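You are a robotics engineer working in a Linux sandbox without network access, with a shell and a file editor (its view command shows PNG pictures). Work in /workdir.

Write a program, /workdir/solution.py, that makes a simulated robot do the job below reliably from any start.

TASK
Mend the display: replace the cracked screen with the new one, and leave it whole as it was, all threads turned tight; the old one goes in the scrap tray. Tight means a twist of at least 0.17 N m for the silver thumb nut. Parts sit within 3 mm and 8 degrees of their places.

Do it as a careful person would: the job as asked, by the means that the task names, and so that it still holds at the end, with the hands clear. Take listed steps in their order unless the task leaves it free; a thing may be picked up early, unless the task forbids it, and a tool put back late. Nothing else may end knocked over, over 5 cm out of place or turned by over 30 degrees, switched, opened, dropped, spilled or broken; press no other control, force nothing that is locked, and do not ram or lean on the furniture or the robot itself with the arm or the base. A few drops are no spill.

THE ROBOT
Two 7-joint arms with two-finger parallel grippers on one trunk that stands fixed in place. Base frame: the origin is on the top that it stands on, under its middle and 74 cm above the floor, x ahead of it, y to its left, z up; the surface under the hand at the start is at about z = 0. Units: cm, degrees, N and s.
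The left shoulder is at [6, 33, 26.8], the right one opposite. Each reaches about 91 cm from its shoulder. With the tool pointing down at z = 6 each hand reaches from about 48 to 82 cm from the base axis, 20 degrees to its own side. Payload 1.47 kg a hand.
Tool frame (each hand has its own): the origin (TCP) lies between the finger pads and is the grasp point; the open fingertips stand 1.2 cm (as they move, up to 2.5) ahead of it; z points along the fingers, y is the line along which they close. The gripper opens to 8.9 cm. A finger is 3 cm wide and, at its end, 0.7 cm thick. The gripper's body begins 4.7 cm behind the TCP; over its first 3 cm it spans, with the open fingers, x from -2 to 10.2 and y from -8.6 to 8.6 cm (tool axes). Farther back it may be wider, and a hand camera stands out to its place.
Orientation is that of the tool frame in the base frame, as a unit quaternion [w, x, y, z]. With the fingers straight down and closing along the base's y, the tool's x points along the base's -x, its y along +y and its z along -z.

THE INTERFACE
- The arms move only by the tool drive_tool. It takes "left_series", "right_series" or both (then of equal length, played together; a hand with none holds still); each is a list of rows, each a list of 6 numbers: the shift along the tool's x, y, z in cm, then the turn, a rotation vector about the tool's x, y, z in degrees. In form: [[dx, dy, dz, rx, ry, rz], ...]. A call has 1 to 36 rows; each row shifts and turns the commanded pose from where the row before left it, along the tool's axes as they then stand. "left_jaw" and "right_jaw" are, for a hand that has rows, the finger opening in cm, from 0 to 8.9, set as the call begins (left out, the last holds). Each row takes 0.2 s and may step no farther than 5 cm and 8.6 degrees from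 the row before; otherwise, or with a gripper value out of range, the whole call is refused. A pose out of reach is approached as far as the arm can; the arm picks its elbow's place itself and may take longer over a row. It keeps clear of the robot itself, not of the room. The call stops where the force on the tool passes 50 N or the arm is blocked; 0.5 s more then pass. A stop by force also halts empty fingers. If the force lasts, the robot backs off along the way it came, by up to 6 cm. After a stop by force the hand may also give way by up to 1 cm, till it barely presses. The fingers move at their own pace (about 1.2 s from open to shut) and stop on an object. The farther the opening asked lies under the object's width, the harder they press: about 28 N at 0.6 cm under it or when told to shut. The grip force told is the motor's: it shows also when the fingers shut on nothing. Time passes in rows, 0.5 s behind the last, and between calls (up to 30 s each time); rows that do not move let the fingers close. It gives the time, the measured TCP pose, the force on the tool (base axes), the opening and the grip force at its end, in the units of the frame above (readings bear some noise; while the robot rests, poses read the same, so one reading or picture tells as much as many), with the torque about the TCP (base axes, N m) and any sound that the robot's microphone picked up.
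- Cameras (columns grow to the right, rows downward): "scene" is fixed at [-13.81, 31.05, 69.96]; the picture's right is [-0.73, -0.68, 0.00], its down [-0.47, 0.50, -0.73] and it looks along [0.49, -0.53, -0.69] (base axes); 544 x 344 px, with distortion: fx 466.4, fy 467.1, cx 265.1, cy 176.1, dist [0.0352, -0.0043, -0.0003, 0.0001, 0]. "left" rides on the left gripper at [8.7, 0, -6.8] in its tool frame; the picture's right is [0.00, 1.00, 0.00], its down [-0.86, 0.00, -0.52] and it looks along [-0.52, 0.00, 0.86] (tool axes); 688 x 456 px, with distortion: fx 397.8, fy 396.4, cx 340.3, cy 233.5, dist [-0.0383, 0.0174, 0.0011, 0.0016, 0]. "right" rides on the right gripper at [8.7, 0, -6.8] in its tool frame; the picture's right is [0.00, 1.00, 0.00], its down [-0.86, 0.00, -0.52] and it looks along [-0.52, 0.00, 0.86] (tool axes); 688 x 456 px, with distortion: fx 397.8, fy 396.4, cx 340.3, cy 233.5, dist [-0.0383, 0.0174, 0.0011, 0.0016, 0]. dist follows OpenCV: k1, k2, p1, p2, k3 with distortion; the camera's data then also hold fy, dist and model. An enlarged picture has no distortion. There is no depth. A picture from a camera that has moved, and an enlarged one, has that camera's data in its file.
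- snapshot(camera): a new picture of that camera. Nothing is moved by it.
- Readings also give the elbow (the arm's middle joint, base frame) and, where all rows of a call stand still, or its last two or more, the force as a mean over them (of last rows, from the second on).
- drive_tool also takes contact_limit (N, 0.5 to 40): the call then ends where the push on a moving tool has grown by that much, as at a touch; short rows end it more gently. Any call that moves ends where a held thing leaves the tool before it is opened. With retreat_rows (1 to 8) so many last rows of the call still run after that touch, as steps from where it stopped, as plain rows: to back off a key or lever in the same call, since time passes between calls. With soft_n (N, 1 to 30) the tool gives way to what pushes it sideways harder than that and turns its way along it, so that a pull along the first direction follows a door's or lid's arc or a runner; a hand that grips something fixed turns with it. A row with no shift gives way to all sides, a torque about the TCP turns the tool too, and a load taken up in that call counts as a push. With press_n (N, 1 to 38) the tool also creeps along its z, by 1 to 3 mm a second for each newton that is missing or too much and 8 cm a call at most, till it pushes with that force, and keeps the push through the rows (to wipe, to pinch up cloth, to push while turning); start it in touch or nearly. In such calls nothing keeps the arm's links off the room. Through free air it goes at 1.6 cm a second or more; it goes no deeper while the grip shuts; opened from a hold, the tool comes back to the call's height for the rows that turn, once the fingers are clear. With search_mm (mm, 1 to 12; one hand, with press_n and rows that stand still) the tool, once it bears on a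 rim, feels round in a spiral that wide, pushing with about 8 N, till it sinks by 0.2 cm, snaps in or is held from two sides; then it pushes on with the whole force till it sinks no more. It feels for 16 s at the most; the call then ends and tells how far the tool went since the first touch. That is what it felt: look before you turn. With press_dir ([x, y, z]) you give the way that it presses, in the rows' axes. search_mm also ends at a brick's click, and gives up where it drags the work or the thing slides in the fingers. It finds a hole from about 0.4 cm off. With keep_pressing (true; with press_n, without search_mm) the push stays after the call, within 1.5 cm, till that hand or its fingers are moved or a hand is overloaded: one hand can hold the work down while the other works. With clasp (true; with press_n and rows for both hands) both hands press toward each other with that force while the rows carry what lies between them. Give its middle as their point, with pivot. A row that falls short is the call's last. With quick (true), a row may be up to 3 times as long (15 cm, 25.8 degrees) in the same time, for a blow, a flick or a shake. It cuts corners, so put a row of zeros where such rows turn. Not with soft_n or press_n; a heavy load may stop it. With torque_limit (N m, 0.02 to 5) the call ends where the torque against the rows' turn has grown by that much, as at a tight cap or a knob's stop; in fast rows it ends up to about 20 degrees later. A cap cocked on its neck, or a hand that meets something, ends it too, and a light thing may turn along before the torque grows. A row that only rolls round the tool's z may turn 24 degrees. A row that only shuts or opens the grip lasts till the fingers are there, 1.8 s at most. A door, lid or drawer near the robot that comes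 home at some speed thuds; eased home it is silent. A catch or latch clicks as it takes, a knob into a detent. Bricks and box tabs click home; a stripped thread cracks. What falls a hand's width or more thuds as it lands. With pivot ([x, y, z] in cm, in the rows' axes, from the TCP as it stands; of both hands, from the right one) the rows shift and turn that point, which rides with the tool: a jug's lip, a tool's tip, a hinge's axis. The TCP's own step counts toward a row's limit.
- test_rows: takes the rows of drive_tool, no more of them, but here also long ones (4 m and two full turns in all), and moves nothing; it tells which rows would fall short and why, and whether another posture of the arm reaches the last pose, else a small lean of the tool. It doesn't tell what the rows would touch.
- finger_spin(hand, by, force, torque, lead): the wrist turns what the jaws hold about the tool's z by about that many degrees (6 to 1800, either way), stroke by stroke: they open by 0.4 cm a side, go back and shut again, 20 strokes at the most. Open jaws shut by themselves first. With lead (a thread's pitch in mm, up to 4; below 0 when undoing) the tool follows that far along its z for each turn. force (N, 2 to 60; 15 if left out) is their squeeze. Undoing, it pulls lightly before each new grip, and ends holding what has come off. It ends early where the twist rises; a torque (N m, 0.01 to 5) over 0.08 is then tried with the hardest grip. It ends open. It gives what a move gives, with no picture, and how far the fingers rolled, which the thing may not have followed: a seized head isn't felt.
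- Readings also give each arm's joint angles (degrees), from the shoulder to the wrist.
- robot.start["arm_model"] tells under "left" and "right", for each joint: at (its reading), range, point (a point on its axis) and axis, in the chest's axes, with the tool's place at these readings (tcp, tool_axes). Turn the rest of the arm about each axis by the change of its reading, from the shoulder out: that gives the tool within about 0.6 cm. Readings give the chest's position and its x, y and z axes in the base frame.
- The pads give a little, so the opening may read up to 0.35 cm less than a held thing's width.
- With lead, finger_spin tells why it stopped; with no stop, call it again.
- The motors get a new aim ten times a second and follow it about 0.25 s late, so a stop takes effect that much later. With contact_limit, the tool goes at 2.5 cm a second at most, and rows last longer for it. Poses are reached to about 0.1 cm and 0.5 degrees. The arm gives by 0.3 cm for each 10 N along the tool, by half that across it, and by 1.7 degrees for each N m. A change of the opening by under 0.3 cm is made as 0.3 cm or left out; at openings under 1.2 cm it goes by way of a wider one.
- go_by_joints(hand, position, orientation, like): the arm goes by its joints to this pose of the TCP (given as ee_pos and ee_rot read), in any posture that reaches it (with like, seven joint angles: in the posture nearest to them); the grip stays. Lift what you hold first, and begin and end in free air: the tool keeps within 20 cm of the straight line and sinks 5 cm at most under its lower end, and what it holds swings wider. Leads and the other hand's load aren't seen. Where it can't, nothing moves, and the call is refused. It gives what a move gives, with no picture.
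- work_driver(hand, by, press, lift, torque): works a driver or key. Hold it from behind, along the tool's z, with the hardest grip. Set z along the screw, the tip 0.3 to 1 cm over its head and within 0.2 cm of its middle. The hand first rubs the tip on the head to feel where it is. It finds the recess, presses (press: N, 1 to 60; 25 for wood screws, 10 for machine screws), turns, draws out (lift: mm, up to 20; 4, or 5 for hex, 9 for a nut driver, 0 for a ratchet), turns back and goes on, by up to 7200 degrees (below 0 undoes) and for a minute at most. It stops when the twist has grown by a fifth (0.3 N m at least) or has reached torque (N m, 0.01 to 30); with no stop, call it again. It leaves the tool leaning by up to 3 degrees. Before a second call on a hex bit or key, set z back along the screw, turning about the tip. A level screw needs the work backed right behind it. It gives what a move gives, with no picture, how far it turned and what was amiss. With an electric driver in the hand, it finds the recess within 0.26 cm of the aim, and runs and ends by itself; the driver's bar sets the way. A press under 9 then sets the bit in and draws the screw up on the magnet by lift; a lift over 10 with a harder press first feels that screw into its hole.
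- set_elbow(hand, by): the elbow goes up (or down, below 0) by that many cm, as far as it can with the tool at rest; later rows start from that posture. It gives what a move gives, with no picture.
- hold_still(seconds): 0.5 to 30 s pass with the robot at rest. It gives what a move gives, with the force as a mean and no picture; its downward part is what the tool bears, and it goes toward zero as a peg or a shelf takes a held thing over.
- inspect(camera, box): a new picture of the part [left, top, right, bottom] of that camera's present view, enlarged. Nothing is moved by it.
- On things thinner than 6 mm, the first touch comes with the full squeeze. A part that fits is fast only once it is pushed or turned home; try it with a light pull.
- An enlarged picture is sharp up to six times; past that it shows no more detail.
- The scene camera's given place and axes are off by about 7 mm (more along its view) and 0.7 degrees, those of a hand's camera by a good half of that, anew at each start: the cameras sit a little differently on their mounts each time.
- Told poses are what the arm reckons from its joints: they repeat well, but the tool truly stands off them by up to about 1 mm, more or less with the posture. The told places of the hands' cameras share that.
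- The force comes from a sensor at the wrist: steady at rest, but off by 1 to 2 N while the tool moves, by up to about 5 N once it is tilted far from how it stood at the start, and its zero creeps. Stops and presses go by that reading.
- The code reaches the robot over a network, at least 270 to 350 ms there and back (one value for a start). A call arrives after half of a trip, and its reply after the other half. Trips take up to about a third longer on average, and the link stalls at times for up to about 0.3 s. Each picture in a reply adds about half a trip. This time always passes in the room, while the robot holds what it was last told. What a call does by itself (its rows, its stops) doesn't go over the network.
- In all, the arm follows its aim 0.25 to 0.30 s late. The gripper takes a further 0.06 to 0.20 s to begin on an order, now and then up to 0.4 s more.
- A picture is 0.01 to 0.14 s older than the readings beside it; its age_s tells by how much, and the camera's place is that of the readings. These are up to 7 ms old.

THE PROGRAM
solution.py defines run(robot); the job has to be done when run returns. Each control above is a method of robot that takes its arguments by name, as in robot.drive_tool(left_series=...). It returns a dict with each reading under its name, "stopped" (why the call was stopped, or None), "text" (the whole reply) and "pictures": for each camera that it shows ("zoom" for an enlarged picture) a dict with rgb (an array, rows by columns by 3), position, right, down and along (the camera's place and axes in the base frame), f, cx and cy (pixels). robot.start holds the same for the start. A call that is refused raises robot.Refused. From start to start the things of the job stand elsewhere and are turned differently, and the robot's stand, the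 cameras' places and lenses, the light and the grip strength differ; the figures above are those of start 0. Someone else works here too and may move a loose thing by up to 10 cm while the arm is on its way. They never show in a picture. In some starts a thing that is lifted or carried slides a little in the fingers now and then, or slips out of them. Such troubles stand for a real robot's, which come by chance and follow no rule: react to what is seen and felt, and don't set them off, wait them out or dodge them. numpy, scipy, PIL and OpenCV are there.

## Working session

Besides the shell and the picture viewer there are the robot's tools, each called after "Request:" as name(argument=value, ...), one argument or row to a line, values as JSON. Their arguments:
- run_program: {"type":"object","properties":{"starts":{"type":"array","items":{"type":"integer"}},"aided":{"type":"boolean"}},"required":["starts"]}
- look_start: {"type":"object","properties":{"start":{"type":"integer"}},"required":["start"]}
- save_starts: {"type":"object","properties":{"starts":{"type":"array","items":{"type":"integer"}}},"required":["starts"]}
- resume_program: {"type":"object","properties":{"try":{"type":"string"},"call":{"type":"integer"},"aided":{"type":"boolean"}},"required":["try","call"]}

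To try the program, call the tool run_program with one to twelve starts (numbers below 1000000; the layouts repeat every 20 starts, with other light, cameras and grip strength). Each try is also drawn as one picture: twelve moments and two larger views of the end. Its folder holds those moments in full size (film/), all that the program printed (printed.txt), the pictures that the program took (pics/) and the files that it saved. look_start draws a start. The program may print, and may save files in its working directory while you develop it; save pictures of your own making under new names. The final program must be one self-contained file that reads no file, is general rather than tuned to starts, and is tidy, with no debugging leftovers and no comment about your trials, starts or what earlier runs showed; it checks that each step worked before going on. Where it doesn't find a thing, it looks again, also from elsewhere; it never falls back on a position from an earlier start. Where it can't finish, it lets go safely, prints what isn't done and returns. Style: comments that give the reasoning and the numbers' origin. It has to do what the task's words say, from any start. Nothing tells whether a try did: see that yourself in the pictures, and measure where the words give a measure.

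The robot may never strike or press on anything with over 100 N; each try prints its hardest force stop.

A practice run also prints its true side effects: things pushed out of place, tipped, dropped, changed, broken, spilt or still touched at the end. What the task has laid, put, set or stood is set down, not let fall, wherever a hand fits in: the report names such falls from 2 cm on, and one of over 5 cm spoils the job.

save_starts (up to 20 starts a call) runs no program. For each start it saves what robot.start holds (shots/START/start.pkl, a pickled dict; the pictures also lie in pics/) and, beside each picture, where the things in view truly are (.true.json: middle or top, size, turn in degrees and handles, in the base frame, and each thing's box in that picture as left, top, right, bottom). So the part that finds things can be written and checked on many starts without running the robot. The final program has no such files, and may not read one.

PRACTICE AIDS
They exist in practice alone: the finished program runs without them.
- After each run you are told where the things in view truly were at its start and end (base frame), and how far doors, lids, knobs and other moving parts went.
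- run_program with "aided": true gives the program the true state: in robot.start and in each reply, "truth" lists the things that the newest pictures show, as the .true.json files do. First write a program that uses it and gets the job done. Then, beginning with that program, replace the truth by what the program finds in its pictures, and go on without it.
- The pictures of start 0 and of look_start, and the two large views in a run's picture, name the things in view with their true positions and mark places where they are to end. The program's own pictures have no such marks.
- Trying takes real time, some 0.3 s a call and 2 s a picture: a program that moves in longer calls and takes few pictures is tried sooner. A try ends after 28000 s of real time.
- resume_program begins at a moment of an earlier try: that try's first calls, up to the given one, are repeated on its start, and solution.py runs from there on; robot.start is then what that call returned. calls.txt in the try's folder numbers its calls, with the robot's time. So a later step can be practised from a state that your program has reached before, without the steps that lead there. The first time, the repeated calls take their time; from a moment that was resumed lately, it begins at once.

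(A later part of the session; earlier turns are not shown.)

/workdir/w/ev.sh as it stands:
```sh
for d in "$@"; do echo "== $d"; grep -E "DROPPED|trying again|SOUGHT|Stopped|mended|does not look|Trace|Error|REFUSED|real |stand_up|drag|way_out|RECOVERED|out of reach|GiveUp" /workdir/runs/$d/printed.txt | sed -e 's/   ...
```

Request:
run_program(
  starts=[5,8,2,10,15,0,1,6,11,13,16,18],
)

```text
start 5: the program ran to its end; ended at 1022 s after 520 calls; force stops 0; side effects: none; picture: runs/071_start5/film.png
truly, at the start (base frame, cm): new screen middle [25.5, -4.5, 1.6], turned -87.0 degrees; clear cover window middle [28.0, -24.0, 3.2], turned -90.0 degrees; black front bezel middle [28.0, -24.0, 3.8], turned -90.0 degrees; silver thumb nut middle [28.0, -18.4, 4.9], turned -90.0 degrees; silver thumb nut middle [28.0, -29.6, 4.9], turned -90.0 degrees; cracked screen middle [28.0, -24.0, 2.6], turned -90.0 degrees; scrap tray top [31.5, -44.0, 0.4], turned -90.0 degrees; scrap tray middle [31.5, -44.0, 1.1], turned -90.0 degrees; display leaflet middle [58.6, -11.9, 13.3], turned -81.0 degrees; pilot punch middle [28.9, 10.6, 1.8], turned -90.0 degrees; yellow die spring middle [35.5, 12.5, 1.9], turned -90.0 degrees; panel back case middle [28.0, -24.0, 2.9], turned -90.0 degrees; black stop cap middle [41.5, 12.5, 0.9], turned -90.0 degrees; square punch middle [28.9, 14.6, 1.8], turned -90.0 degrees; yellow die spring middle [35.5, 19.0, 1.9], turned -90.0 degrees; black stop cap middle [41.5, 19.0, 0.9], turned -90.0 degrees
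truly, at the end (base frame, cm): new screen middle [27.9, -24.1, 2.6], turned -90.0 degrees; clear cover window middle [27.9, -24.0, 3.2], turned -90.0 degrees; black front bezel middle [28.0, -24.1, 3.8], turned -90.0 degrees; silver thumb nut middle [28.0, -18.5, 4.9], turned -99.0 degrees; silver thumb nut middle [27.9, -29.7, 4.9], turned -9.0 degrees; cracked screen middle [31.7, -44.0, 0.8], turned 0.0 degrees; scrap tray top [31.5, -44.0, 0.4], turned -90.0 degrees; display leaflet middle [58.6, -11.9, 13.3], turned -81.0 degrees; panel back case middle [28.0, -24.1, 2.9], turned -90.0 degrees; pilot punch middle [28.9, 10.6, 1.8], turned -90.0 degrees; yellow die spring middle [35.5, 12.5, 1.9], turned -90.0 degrees; black stop cap middle [41.5, 12.5, 0.9], turned -90.0 degrees; square punch middle [28.9, 14.6, 1.8], turned -90.0 degrees; steel dowel middle [23.9, 12.6, 2.0], turned -90.0 degrees; scrap tray middle [31.5, -44.0, 1.1], turned -90.0 degrees
                                                                                                                                                                                                                                                                                                                                                                                                                                                                                                                                                                                                                                                                                                                                                                                                                                                                                                                                                                                                                                                                                                                                                                                                                                                                                                                                                                                                                                                                           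                                                                                                                                                                                                                                                                                                                                                                                                                                                                                                                                                                                                                                                                                                                                                                                                                                                                                                                                                                                                                                                                                                                       .

start 8: the program ran to its end; ended at 1017 s after 509 calls; force stops 0; side effects: none; picture: runs/071_start8/film.png
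truly, at the start (base frame, cm): new screen middle [20.5, -4.5, 1.6], turned -87.0 degrees; clear cover window middle [23.0, -24.0, 3.2], turned -90.0 degrees; black front bezel middle [23.0, -24.0, 3.8], turned -90.0 degrees; silver thumb nut middle [23.0, -18.4, 4.9], turned -90.0 degrees; silver thumb nut middle [23.0, -29.6, 4.9], turned -90.0 degrees; cracked screen middle [23.0, -24.0, 2.6], turned -90.0 degrees; scrap tray top [26.5, -44.0, 0.4], turned -90.0 degrees; display leaflet middle [48.5, -12.4, 13.3], turned -93.0 degrees; black stop cap middle [36.5, 12.5, 0.9], turned -90.0 degrees; yellow die spring middle [30.5, 12.5, 1.9], turned -90.0 degrees; pilot punch middle [23.9, 10.6, 1.8], turned -90.0 degrees; scrap tray middle [26.5, -44.0, 1.1], turned -90.0 degrees; panel back case middle [23.0, -24.0, 2.9], turned -90.0 degrees; square punch middle [23.9, 14.6, 1.8], turned -90.0 degrees; black stop cap middle [36.5, 19.0, 0.9], turned -90.0 degrees; yellow die spring middle [30.5, 19.0, 1.9], turned -90.0 degrees
truly, at the end (base frame, cm): new screen middle [22.9, -23.9, 2.6], turned -91.0 degrees; clear cover window middle [22.9, -23.9, 3.2], turned -91.0 degrees; black front bezel middle [22.9, -24.0, 3.8], turned -90.0 degrees; silver thumb nut middle [23.1, -18.4, 4.9], turned -1.0 degrees; silver thumb nut middle [23.0, -29.6, 4.9], turned -112.0 degrees; cracked screen middle [26.5, -43.8, 0.8], turned 1.0 degrees; scrap tray top [26.5, -44.0, 0.4], turned -90.0 degrees; display leaflet middle [48.5, -12.4, 13.3], turned -93.0 degrees; panel back case middle [23.0, -24.0, 2.9], turned -90.0 degrees; yellow die spring middle [30.5, 12.5, 1.9], turned -90.0 degrees; black stop cap middle [36.5, 12.5, 0.9], turned -90.0 degrees; pilot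 punch middle [23.9, 10.6, 1.8], turned -90.0 degrees; square punch middle [23.9, 14.6, 1.8], turned -90.0 degrees
                                                                                                                                                                                                                                                                                                                                                                                                                                                                                                                                                                                                                                                                                                                                                                                                                                                                                                                                                                                                                                                                                                                                                                                                                                                                                                                                                                                                                                                                                                                                                                                                                                                                                                                                                                                                                                                                                                                                                                                                                                                                                                                                                                                                                                                                                                                                                                             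                                                                                                                                                                                                                     .

start 2: the program ran to its end; ended at 1586 s after 813 calls; force stops 0; side effects: none; picture: runs/071_start2/film.png
truly, at the start (base frame, cm): new screen middle [25.5, 0.5, 1.6], turned -87.0 degrees; clear cover window middle [28.0, -19.0, 3.2], turned -90.0 degrees; black front bezel middle [28.0, -19.0, 3.8], turned -90.0 degrees; silver thumb nut middle [28.0, -13.4, 4.9], turned -90.0 degrees; silver thumb nut middle [28.0, -24.6, 4.9], turned -90.0 degrees; cracked screen middle [28.0, -19.0, 2.6], turned -90.0 degrees; scrap tray top [31.5, -39.0, 0.4], turned -90.0 degrees; display leaflet middle [56.4, -24.3, 13.3], turned -87.0 degrees; scrap tray middle [31.5, -39.0, 1.1], turned -90.0 degrees; black stop cap middle [41.5, 17.5, 0.9], turned -90.0 degrees; panel back case middle [28.0, -19.0, 2.9], turned -90.0 degrees; yellow die spring middle [35.5, 17.5, 1.9], turned -90.0 degrees; pilot punch middle [28.9, 15.6, 1.8], turned -90.0 degrees; black stop cap middle [41.5, 24.0, 0.9], turned -90.0 degrees
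truly, at the end (base frame, cm): new screen middle [27.9, -19.0, 2.6], turned -90.0 degrees; clear cover window middle [27.9, -18.9, 3.2], turned -90.0 degrees; black front bezel middle [27.9, -18.9, 3.8], turned -90.0 degrees; silver thumb nut middle [28.1, -13.4, 4.9], turned -10.0 degrees; silver thumb nut middle [28.0, -24.6, 4.9], turned 168.0 degrees; cracked screen middle [31.2, -38.9, 0.8], turned 0.0 degrees; scrap tray top [31.5, -39.0, 0.4], turned -90.0 degrees; display leaflet middle [56.4, -24.3, 13.3], turned -87.0 degrees; panel back case middle [28.0, -19.0, 2.9], turned -90.0 degrees; scrap tray middle [31.5, -39.0, 1.1], turned -90.0 degrees; pilot punch middle [28.9, 15.6, 1.8], turned -90.0 degrees; yellow die spring middle [35.5, 17.5, 1.9], turned -90.0 degrees; black stop cap middle [41.5, 17.5, 0.9], turned -90.0 degrees
                                                                                                                                                                                                                                                                                                                                                                                                                                                                                                                                                                                                                                                                                                                                                                                                                                                                                                                                                                                                                                                                                                                                                                                                                                                                                                                                                                                                                                                                                                                                                                                                   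                                                                                                                                                                                                                                                                                                                                                                                                                                                                                                                                                                                                                                                                                                                                                                                                                                                                                                                                                                                               .

start 10: the program ran to its end; ended at 927 s after 451 calls; force stops 0; side effects: none; picture: runs/071_start10/film.png
truly, at the start (base frame, cm): new screen middle [20.5, 0.5, 1.6], turned -87.0 degrees; clear cover window middle [23.0, -19.0, 3.2], turned -90.0 degrees; black front bezel middle [23.0, -19.0, 3.8], turned -90.0 degrees; silver thumb nut middle [23.0, -13.4, 4.9], turned -90.0 degrees; silver thumb nut middle [23.0, -24.6, 4.9], turned -90.0 degrees; cracked screen middle [23.0, -19.0, 2.6], turned -90.0 degrees; scrap tray top [26.5, -39.0, 0.4], turned -90.0 degrees; display leaflet middle [55.6, -18.2, 13.3], turned -90.0 degrees; scrap tray middle [26.5, -39.0, 1.1], turned -90.0 degrees; panel back case middle [23.0, -19.0, 2.9], turned -90.0 degrees; pilot punch middle [23.9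, 15.6, 1.8], turned -90.0 degrees
truly, at the end (base frame, cm): new screen middle [23.0, -19.0, 2.6], turned -91.0 degrees; clear cover window middle [23.0, -19.0, 3.2], turned -91.0 degrees; black front bezel middle [23.1, -19.1, 3.8], turned -91.0 degrees; silver thumb nut middle [23.1, -13.4, 4.9], turned -19.0 degrees; silver thumb nut middle [22.9, -24.6, 4.9], turned -9.0 degrees; cracked screen middle [26.8, -39.0, 0.8], turned -1.0 degrees; scrap tray top [26.5, -39.0, 0.4], turned -90.0 degrees; display leaflet middle [55.6, -18.2, 13.3], turned -90.0 degrees; panel back case middle [23.0, -19.0, 2.9], turned -91.0 degrees; scrap tray middle [26.5, -39.0, 1.1], turned -90.0 degrees; yellow die spring middle [30.5, 17.5, 1.9], turned -90.0 degrees; black stop cap middle [36.5, 17.5, 0.9], turned -90.0 degrees; pilot punch middle [23.9, 15.6, 1.8], turned -90.0 degrees
                                                                                                                                                                                                                                                                                                                                                                                                                                                                                                                                                                                                                                                                                                                                                                                                                                                                                                                                                                                                                                                                                                                                                                                                                                                                                                                                                                                                                                                                                                                                                                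                                                                                                                                                                                                                                                                                                                                                                                                                                                                                                                                                                                                                                                                                                                                                                                                                                                                                                                                                                                                                                  .

start 15: the program ran to its end; ended at 1254 s after 649 calls; force stops 0; side effects: none; picture: runs/071_start15/film.png
truly, at the start (base frame, cm): new screen middle [25.5, 0.5, 1.6], turned -87.0 degrees; clear cover window middle [28.0, -19.0, 3.2], turned -90.0 degrees; black front bezel middle [28.0, -19.0, 3.8], turned -90.0 degrees; silver thumb nut middle [28.0, -13.4, 4.9], turned -90.0 degrees; silver thumb nut middle [28.0, -24.6, 4.9], turned -90.0 degrees; cracked screen middle [28.0, -19.0, 2.6], turned -90.0 degrees; scrap tray top [31.5, -39.0, 0.4], turned -90.0 degrees; display leaflet middle [54.3, -7.0, 13.3], turned -91.0 degrees; black stop cap middle [41.5, 17.5, 0.9], turned -90.0 degrees; yellow die spring middle [35.5, 17.5, 1.9], turned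 -90.0 degrees; scrap tray middle [31.5, -39.0, 1.1], turned -90.0 degrees; pilot punch middle [28.9, 15.6, 1.8], turned -90.0 degrees; panel back case middle [28.0, -19.0, 2.9], turned -90.0 degrees; yellow die spring middle [35.5, 24.0, 1.9], turned -90.0 degrees; square punch middle [28.9, 19.6, 1.8], turned -90.0 degrees; steel dowel middle [23.9, 17.6, 2.0], turned -90.0 degrees
truly, at the end (base frame, cm): new screen middle [27.9, -19.0, 2.6], turned -91.0 degrees; clear cover window middle [28.0, -19.1, 3.2], turned -90.0 degrees; black front bezel middle [28.0, -19.1, 3.8], turned -90.0 degrees; silver thumb nut middle [28.1, -13.4, 4.9], turned -7.0 degrees; silver thumb nut middle [28.0, -24.6, 4.9], turned -7.0 degrees; cracked screen middle [31.6, -39.1, 0.8], turned 0.0 degrees; scrap tray top [31.5, -39.0, 0.4], turned -90.0 degrees; display leaflet middle [54.3, -7.0, 13.3], turned -91.0 degrees; panel back case middle [28.0, -19.0, 2.9], turned -90.0 degrees; scrap tray middle [31.5, -39.0, 1.1], turned -90.0 degrees; pilot punch middle [28.9, 15.6, 1.8], turned -90.0 degrees; yellow die spring middle [35.5, 17.5, 1.9], turned -90.0 degrees
                                                                                                                                                                                                                                                                                                                                                                                                                                                                                                                                                                                                                                                                                                                                                                                                                                                                                                                                                                                                                                                                                                                                                                                                                                                                  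                                                                                                                                                                                                                                                                                                                                                                                                                                                                                                                                                                                                                                                                                                                                                                                                                                                                                                                                                                                                                                                                                                                                                                                                                                                                                                                                .

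start 0: the program ran to its end; ended at 1555 s after 773 calls; force stops 0; side effects: none; picture: runs/071_start0/film.png
truly, at the start (base frame, cm): new screen middle [25.5, 5.5, 1.6], turned -87.0 degrees; clear cover window middle [28.0, -14.0, 3.2], turned -90.0 degrees; black front bezel middle [28.0, -14.0, 3.8], turned -90.0 degrees; silver thumb nut middle [28.0, -8.4, 4.9], turned -90.0 degrees; silver thumb nut middle [28.0, -19.6, 4.9], turned -90.0 degrees; cracked screen middle [28.0, -14.0, 2.6], turned -90.0 degrees; scrap tray top [31.5, -34.0, 0.4], turned -90.0 degrees; scrap tray middle [31.5, -34.0, 1.1], turned -90.0 degrees; panel back case middle [28.0, -14.0, 2.9], turned -90.0 degrees; display leaflet middle [59.6, -19.3, 13.3], turned -95.0 degrees; yellow die spring middle [35.5, 22.5, 1.9], turned -90.0 degrees; black stop cap middle [41.5, 22.5, 0.9], turned -90.0 degrees; black stop cap middle [41.5, 29.0, 0.9], turned -90.0 degrees
truly, at the end (base frame, cm): new screen middle [25.5, 5.5, 1.6], turned -87.0 degrees; clear cover window middle [32.0, -9.2, 2.0], turned -89.0 degrees; black front bezel middle [40.1, 5.5, 1.6], turned -90.0 degrees; silver thumb nut middle [39.3, -8.5, 0.8], turned -67.0 degrees; silver thumb nut middle [35.9, -21.5, 0.8], turned 23.0 degrees; cracked screen middle [27.9, -14.0, 2.6], turned -90.0 degrees; scrap tray top [31.5, -34.0, 0.4], turned -90.0 degrees; panel back case middle [28.0, -14.0, 2.9], turned -90.0 degrees; display leaflet middle [59.6, -19.3, 13.3], turned -95.0 degrees; scrap tray middle [31.5, -34.0, 1.1], turned -90.0 degrees
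                                                                                                                                                                                                                                                                                                                                                                                                                                                                                                                                                                                                                                                                                                                                                                                                                                                                                                                                                                                                                                                                                                                                                                                                                                                                                                                                                                                                                                                                                                                                                                                                                                                                                                                                                                                                                                                                                                                                                                                                                                                                                                                                                                                                                                                                                                                                                                                                                                                                                                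                                                                                                  .

start 1: the program ran to its end; ended at 697 s after 333 calls; force stops 0; side effects: none; picture: runs/071_start1/film.png
truly, at the start (base frame, cm): new screen middle [20.5, 5.5, 1.6], turned -87.0 degrees; clear cover window middle [23.0, -14.0, 3.2], turned -90.0 degrees; black front bezel middle [23.0, -14.0, 3.8], turned -90.0 degrees; silver thumb nut middle [23.0, -8.4, 4.9], turned -90.0 degrees; silver thumb nut middle [23.0, -19.6, 4.9], turned -90.0 degrees; cracked screen middle [23.0, -14.0, 2.6], turned -90.0 degrees; scrap tray top [26.5, -34.0, 0.4], turned -90.0 degrees; scrap tray middle [26.5, -34.0, 1.1], turned -90.0 degrees; display leaflet middle [50.2, -23.0, 13.3], turned -97.0 degrees; panel back case middle [23.0, -14.0, 2.9], turned -90.0 degrees; black stop cap middle [36.5, 22.5, 0.9], turned -90.0 degrees; yellow die spring middle [30.5, 22.5, 1.9], turned -90.0 degrees
truly, at the end (base frame, cm): new screen middle [22.9, -14.0, 2.6], turned -91.0 degrees; clear cover window middle [23.0, -14.0, 3.2], turned -90.0 degrees; black front bezel middle [23.0, -14.0, 3.8], turned -90.0 degrees; silver thumb nut middle [23.1, -8.4, 4.9], turned -12.0 degrees; silver thumb nut middle [22.9, -19.6, 4.9], turned -9.0 degrees; cracked screen middle [26.5, -34.0, 0.8], turned 0.0 degrees; scrap tray top [26.5, -34.0, 0.4], turned -90.0 degrees; display leaflet middle [50.2, -23.0, 13.3], turned -97.0 degrees; panel back case middle [23.0, -14.0, 2.9], turned -91.0 degrees; scrap tray middle [26.5, -34.0, 1.1], turned -90.0 degrees
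                                                                                                                                                                                                                                                                                                                                                                                                                                                                                                                                                                                                                                                                                                                                                                                                                                                                                                                                                                                                                                                                                                                                                                                                                                                                                                                                                                                                                                                                                                                                                                                                                                                                                                                                                                                                                                                                                                                                                                                                                                                                                                                                                                                                                                                                                                                                                                                                                                                                                                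                                                                                                  .

start 6: the program ran to its end; ended at 1123 s after 590 calls; force stops 0; side effects: none; picture: runs/071_start6/film.png
truly, at the start (base frame, cm): new screen middle [20.5, 5.5, 1.6], turned -87.0 degrees; clear cover window middle [23.0, -14.0, 3.2], turned -90.0 degrees; black front bezel middle [23.0, -14.0, 3.8], turned -90.0 degrees; silver thumb nut middle [23.0, -8.4, 4.9], turned -90.0 degrees; silver thumb nut middle [23.0, -19.6, 4.9], turned -90.0 degrees; cracked screen middle [23.0, -14.0, 2.6], turned -90.0 degrees; scrap tray top [26.5, -34.0, 0.4], turned -90.0 degrees; display leaflet middle [50.9, -8.3, 13.3], turned -96.0 degrees; scrap tray middle [26.5, -34.0, 1.1], turned -90.0 degrees; panel back case middle [23.0, -14.0, 2.9], turned -90.0 degrees; black stop cap middle [36.5, 22.5, 0.9], turned -90.0 degrees; pilot punch middle [23.9, 20.6, 1.8], turned -90.0 degrees
truly, at the end (base frame, cm): new screen middle [23.1, -13.9, 2.6], turned -90.0 degrees; clear cover window middle [23.1, -13.9, 3.2], turned -90.0 degrees; black front bezel middle [23.0, -13.9, 3.8], turned -91.0 degrees; silver thumb nut middle [23.1, -8.4, 4.9], turned 9.0 degrees; silver thumb nut middle [23.0, -19.6, 4.9], turned -9.0 degrees; cracked screen middle [26.8, -34.0, 0.8], turned 0.0 degrees; scrap tray top [26.5, -34.0, 0.4], turned -90.0 degrees; display leaflet middle [50.9, -8.3, 13.3], turned -96.0 degrees; panel back case middle [23.0, -14.0, 2.9], turned -91.0 degrees; scrap tray middle [26.5, -34.0, 1.1], turned -90.0 degrees
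                                                                                                                                                                                                                                                                                                                                                                                                                                                                                                                                                                                                                                                                                                                                                                                                                                                                                                                                                                                                                                                                                                                                                                                                                                                                                                                                                                                                                                                                                                                                                                                                                                                                                                                                                                                                                                                                                                                                                                                                                                                                                                                                                                                                                                                                                                                                                                                                                                                                                                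                                                                                                  .

start 11: the program ran to its end; ended at 506 s after 243 calls; force stops 0; side effects: none; picture: runs/071_start11/film.png
truly, at the start (base frame, cm): new screen middle [25.5, 5.5, 1.6], turned -87.0 degrees; clear cover window middle [28.0, -14.0, 3.2], turned -90.0 degrees; black front bezel middle [28.0, -14.0, 3.8], turned -90.0 degrees; silver thumb nut middle [28.0, -8.4, 4.9], turned -90.0 degrees; silver thumb nut middle [28.0, -19.6, 4.9], turned -90.0 degrees; cracked screen middle [28.0, -14.0, 2.6], turned -90.0 degrees; scrap tray top [31.5, -34.0, 0.4], turned -90.0 degrees; display leaflet middle [57.4, -6.3, 13.3], turned -96.0 degrees; scrap tray middle [31.5, -34.0, 1.1], turned -90.0 degrees; panel back case middle [28.0, -14.0, 2.9], turned -90.0 degrees; black stop cap middle [41.5, 22.5, 0.9], turned -90.0 degrees; yellow die spring middle [35.5, 22.5, 1.9], turned -90.0 degrees; pilot punch middle [28.9, 20.6, 1.8], turned -90.0 degrees; black stop cap middle [41.5, 29.0, 0.9], turned -90.0 degrees; steel dowel middle [23.9, 22.6, 2.0], turned -90.0 degrees
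truly, at the end (base frame, cm): new screen middle [28.1, -14.0, 2.6], turned -90.0 degrees; clear cover window middle [32.8, 5.5, 1.4], turned -90.0 degrees; black front bezel middle [40.3, 5.6, 1.6], turned -90.0 degrees; silver thumb nut middle [36.1, -8.6, 0.8], turned 23.0 degrees; silver thumb nut middle [36.1, -19.7, 0.8], turned 23.0 degrees; cracked screen middle [29.9, -33.1, 0.8], turned 0.0 degrees; pilot punch middle [28.9, 20.6, 1.8], turned -90.0 degrees; yellow die spring middle [35.5, 22.5, 1.9], turned -90.0 degrees; steel dowel middle [23.9, 22.6, 2.0], turned -90.0 degrees; black stop cap middle [41.5, 22.5, 0.9], turned -90.0 degrees; panel back case middle [28.1, -14.0, 2.9], turned -90.0 degrees; display leaflet middle [57.4, -6.3, 13.3], turned -96.0 degrees; black stop cap middle [41.5, 29.0, 0.9], turned -90.0 degrees; scrap tray middle [31.5, -34.0, 1.1], turned -90.0 degrees; red top plate middle [39.0, 46.5, 0.6], turned -89.0 degrees
                                                                                                                                                                                                                                                                                                                                                                                                                                                                                                                                                                                                                                                                                                                                                                                                                                                                                                                                                                                                                                                                                                                                                                                                                                                                                                                                                                                                                                                                           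                                                                                                                                                                                                                                                                                                                                                                                                                                                                                                                                                                                                                                                                                                                                                                                                                                                                                                                                                                                                                                                                                                                       .

start 13: the program ran to its end; ended at 764 s after 374 calls; force stops 0; side effects: none; picture: runs/071_start13/film.png
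truly, at the start (base frame, cm): new screen middle [20.5, 5.5, 1.6], turned -87.0 degrees; clear cover window middle [23.0, -14.0, 3.2], turned -90.0 degrees; black front bezel middle [23.0, -14.0, 3.8], turned -90.0 degrees; silver thumb nut middle [23.0, -8.4, 4.9], turned -90.0 degrees; silver thumb nut middle [23.0, -19.6, 4.9], turned -90.0 degrees; cracked screen middle [23.0, -14.0, 2.6], turned -90.0 degrees; scrap tray top [26.5, -34.0, 0.4], turned -90.0 degrees; display leaflet middle [50.8, -4.5, 13.3], turned -97.0 degrees; scrap tray middle [26.5, -34.0, 1.1], turned -90.0 degrees; panel back case middle [23.0, -14.0, 2.9], turned -90.0 degrees; black stop cap middle [36.5, 22.5, 0.9], turned -90.0 degrees; yellow die spring middle [30.5, 22.5, 1.9], turned -90.0 degrees; pilot punch middle [23.9, 20.6, 1.8], turned -90.0 degrees
truly, at the end (base frame, cm): new screen middle [23.0, -13.9, 2.6], turned -91.0 degrees; clear cover window middle [23.0, -14.0, 3.2], turned -91.0 degrees; black front bezel middle [22.9, -13.9, 3.8], turned -91.0 degrees; silver thumb nut middle [23.1, -8.4, 4.9], turned -9.0 degrees; silver thumb nut middle [23.0, -19.6, 4.9], turned -9.0 degrees; cracked screen middle [24.4, -33.0, 0.8], turned -16.0 degrees; scrap tray top [26.5, -34.0, 0.4], turned -90.0 degrees; display leaflet middle [50.8, -4.5, 13.3], turned -97.0 degrees; panel back case middle [23.0, -14.0, 2.9], turned -91.0 degrees; scrap tray middle [26.5, -34.0, 1.1], turned -90.0 degrees
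                                                                                                                                                                                                                                                                                                                                                                                                                                                                                                                                                                                                                                                                                                                                                                                                                                                                                                                                                                                                                                                                                                                                                                                                                                                                                                                                                                                                                                                                                                                                                                                                                                                                                                                                                                                                                                                                                                                                                                                                                                                                                                                                                                                                                                                                                                                                                                                                                                                                                                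                                                                                                  .

start 16: the program ran to its end; ended at 854 s after 417 calls; force stops 0; side effects: none; picture: runs/071_start16/film.png
truly, at the start (base frame, cm): new screen middle [20.5, 5.5, 1.6], turned -87.0 degrees; clear cover window middle [23.0, -14.0, 3.2], turned -90.0 degrees; black front bezel middle [23.0, -14.0, 3.8], turned -90.0 degrees; silver thumb nut middle [23.0, -8.4, 4.9], turned -90.0 degrees; silver thumb nut middle [23.0, -19.6, 4.9], turned -90.0 degrees; cracked screen middle [23.0, -14.0, 2.6], turned -90.0 degrees; scrap tray top [26.5, -34.0, 0.4], turned -90.0 degrees; display leaflet middle [52.3, -17.4, 13.3], turned -82.0 degrees; scrap tray middle [26.5, -34.0, 1.1], turned -90.0 degrees; panel back case middle [23.0, -14.0, 2.9], turned -90.0 degrees; black stop cap middle [36.5, 22.5, 0.9], turned -90.0 degrees; yellow die spring middle [30.5, 22.5, 1.9], turned -90.0 degrees
truly, at the end (base frame, cm): new screen middle [23.0, -13.9, 2.6], turned -90.0 degrees; clear cover window middle [22.9, -14.0, 3.2], turned -90.0 degrees; black front bezel middle [23.0, -14.0, 3.8], turned -90.0 degrees; silver thumb nut middle [23.1, -8.4, 4.9], turned -9.0 degrees; silver thumb nut middle [23.0, -19.6, 4.9], turned -9.0 degrees; cracked screen middle [26.6, -34.2, 0.8], turned 0.0 degrees; scrap tray top [26.5, -34.0, 0.4], turned -90.0 degrees; display leaflet middle [52.3, -17.4, 13.3], turned -82.0 degrees; panel back case middle [23.0, -14.0, 2.9], turned -91.0 degrees; scrap tray middle [26.5, -34.0, 1.1], turned -90.0 degrees
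                                                                                                                                                                                                                                                                                                                                                                                                                                                                                                                                                                                                                                                                                                                                                                                                                                                                                                                                                                                                                                                                                                                                                                                                                                                                                                                                                                                                                                                                                                                                                                                                                                                                                                                                                                                                                                                                                                                                                                                                                                                                                                                                                                                                                                                                                                                                                                                                                                                                                                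                                                                                                  .

start 18: the program ran to its end; ended at 354 s after 162 calls; force stops 0; side effects: none; picture: runs/071_start18/film.png
truly, at the start (base frame, cm): new screen middle [20.5, 5.5, 1.6], turned -87.0 degrees; clear cover window middle [23.0, -14.0, 3.2], turned -90.0 degrees; black front bezel middle [23.0, -14.0, 3.8], turned -90.0 degrees; silver thumb nut middle [23.0, -8.4, 4.9], turned -90.0 degrees; silver thumb nut middle [23.0, -19.6, 4.9], turned -90.0 degrees; cracked screen middle [23.0, -14.0, 2.6], turned -90.0 degrees; scrap tray top [26.5, -34.0, 0.4], turned -90.0 degrees; display leaflet middle [50.1, -3.9, 13.3], turned -89.0 degrees; scrap tray middle [26.5, -34.0, 1.1], turned -90.0 degrees; panel back case middle [23.0, -14.0, 2.9], turned -90.0 degrees; black stop cap middle [36.5, 22.5, 0.9], turned -90.0 degrees; yellow die spring middle [30.5, 22.5, 1.9], turned -90.0 degrees
truly, at the end (base frame, cm): new screen middle [20.5, 5.5, 1.6], turned -87.0 degrees; clear cover window middle [23.0, -14.0, 3.2], turned -90.0 degrees; black front bezel middle [23.0, -14.0, 3.8], turned -90.0 degrees; silver thumb nut middle [31.0, -8.3, 0.8], turned -58.0 degrees; silver thumb nut middle [31.0, -19.6, 0.8], turned 23.0 degrees; cracked screen middle [23.0, -14.0, 2.6], turned -90.0 degrees; scrap tray top [26.5, -34.0, 0.4], turned -90.0 degrees; panel back case middle [23.0, -14.0, 2.9], turned -90.0 degrees; display leaflet middle [50.1, -3.9, 13.3], turned -89.0 degrees; scrap tray middle [26.5, -34.0, 1.1], turned -90.0 degrees
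                                                                                                                                                                                                                                                                                                                                                                                                                                                                                                                                                                                                                                                                                                                                                                                                                                                                                                                                                                                                                                                                                                                                                                                                                                                                                                                                                                                                                                                                                                                                                                                                                                                                                                                                                                                                                                                                                                                                                                                                                                                                                                                                                                                                                                                                                                                                                                                                                                                                                                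                                                                                                  .
```

```bash
cd /workdir/runs; sh ../w/ev.sh 071_start11 071_start18 071_start0 | cut -c1-220 | head -200
```

```text
== 071_start11
 DROPPED window at [ 28.14 -14.1 6.36 90.09 0. 0. ]
window: dropped on purpose
 t372 c165 SOUGHT window EST [ 28.14 -14.1 3.2 ] yaw 90 tilt 0
 DROPPED window at [32.82 5.41 1.74 90.17 0.05 -0. ]
window: dropped on purpose
Stopped: there is no room to put the window down. Not done: fit the new screen, the window and the bezel; put on the nuts and tighten them.
real 554 robot 506
== 071_start18
 DROPPED second nut at [26.13 -8.39 6.62 90.76 0. 0. ]
second nut: dropped on purpose
 t298 c135 SOUGHT second nut EST [30.37 -8.29 1.13] yaw 92 tilt 90
 t343 c156 stand_up second nut 
second nut: it had fallen over
 t353 c162 SOUGHT second nut EST [31.01 -8.8 1.28] yaw 100 tilt 60
Stopped: the second nut was not found. Not done: take off the nuts, the bezel and the window; put the cracked screen in the scrap tray; fit the new sc
real 422 robot 353
== 071_start0
 DROPPED window at [ 27.95 -14.02 5.68 90.59 0.02 0. ]
window: dropped on purpose
 t365 c168 SOUGHT window EST [ 27.95 -14. 3.2 ] yaw 91 tilt 0
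 DROPPED window at [27.92 -9.58 6.4 90.69 0. 0. ]
window: dropped on purpose
 t467 c226 SOUGHT window EST [32.01 -9.2 1.95] yaw 91 tilt 40
 t478 c230 drag window 
window: there was no room for the fingers
 t580 c286 SOUGHT window EST [31.99 -9.2 1.96] yaw 91 tilt 41
 t593 c290 drag window 
window: there was no room for the fingers
 t689 c344 SOUGHT window EST [31.98 -9.2 1.92] yaw 91 tilt 41
 t702 c348 drag window 
window: it lies where the fingers can't take it
 t774 c386 SOUGHT window EST [31.99 -9.2 1.94] yaw 91 tilt 41
 t786 c390 drag window 
window: it lies where the fingers can't take it
 t859 c428 SOUGHT window EST [31.99 -9.2 1.95] yaw 91 tilt 41
 t871 c432 drag window 
window: it lies where the fingers can't take it
 t942 c469 SOUGHT window EST [32. -9.2 1.95] yaw 91 tilt 41
 t954 c473 drag window 
window: it lies where the fingers can't take it
 t1029 c512 SOUGHT window EST [31.99 -9.19 1.96] yaw 91 tilt 41
 t1041 c516 drag window 
window: it lies where the fingers can't take it
 t1115 c555 SOUGHT window EST [31.99 -9.2 1.94] yaw 91 tilt 40
 t1128 c559 drag window 
window: it lies where the fingers can't take it
 t1201 c597 SOUGHT window EST [31.98 -9.2 1.92] yaw 91 tilt 40
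 t1213 c601 drag window 
window: it lies where the fingers can't take it
 t1286 c639 SOUGHT window EST [31.99 -9.2 1.93] yaw 91 tilt 41
 t1297 c643 drag window 
window: it lies where the fingers can't take it
 t1371 c682 SOUGHT window EST [31.98 -9.2 1.94] yaw 91 tilt 41
 t1384 c686 drag window 
window: it lies where the fingers can't take it
 t1456 c725 SOUGHT window EST [31.99 -9.19 1.94] yaw 91 tilt 41
 t1467 c729 drag window 
window: it lies where the fingers can't take it
 t1541 c768 SOUGHT window EST [31.99 -9.22 1.93] yaw 91 tilt 41
 t1552 c772 drag window 
window: it lies where the fingers can't take it
Stopped: no attempt with the window worked. Not done: take off the nuts, the bezel and the window; put the cracked screen in the scrap tray; fit the n
real 1524 robot 1555
```

```bash
cd /workdir/w; wc -l p1_core.py p2_shapes.py p3_arm.py p4_job.py p9_debug.py; cat ev.sh; cat build.sh
```

```text
  389 p1_core.py
  111 p2_shapes.py
  249 p3_arm.py
  882 p4_job.py
  117 p9_debug.py
 1748 total
for d in "$@"; do echo "== $d"; grep -E "DROPPED|trying again|SOUGHT|Stopped|mended|does not look|Trace|Error|REFUSED|real |stand_up|drag|way_out|RECOVERED|out of reach|GiveUp" /workdir/runs/$d/printed.txt | sed -e 's/  */ /g' -e 's/; trying again//' | cut -c1-150; done
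# usage: sh build.sh            -> final ;  sh build.sh "SEED=1; MAX_DROPS=0; DROP={}" -> dev
cd /workdir/w; cat p1_core.py p2_shapes.py p3_arm.py p4_job.py > ../solution.py
if [ -n "$1" ]; then cat p9_debug.py >> ../solution.py; echo "$1" >> ../solution.py; fi
python -c "import ast;ast.parse(open('/workdir/solution.py').read())"; python -m pyflakes ../solution.py 2>/dev/null | head; wc -l ../solution.py
```

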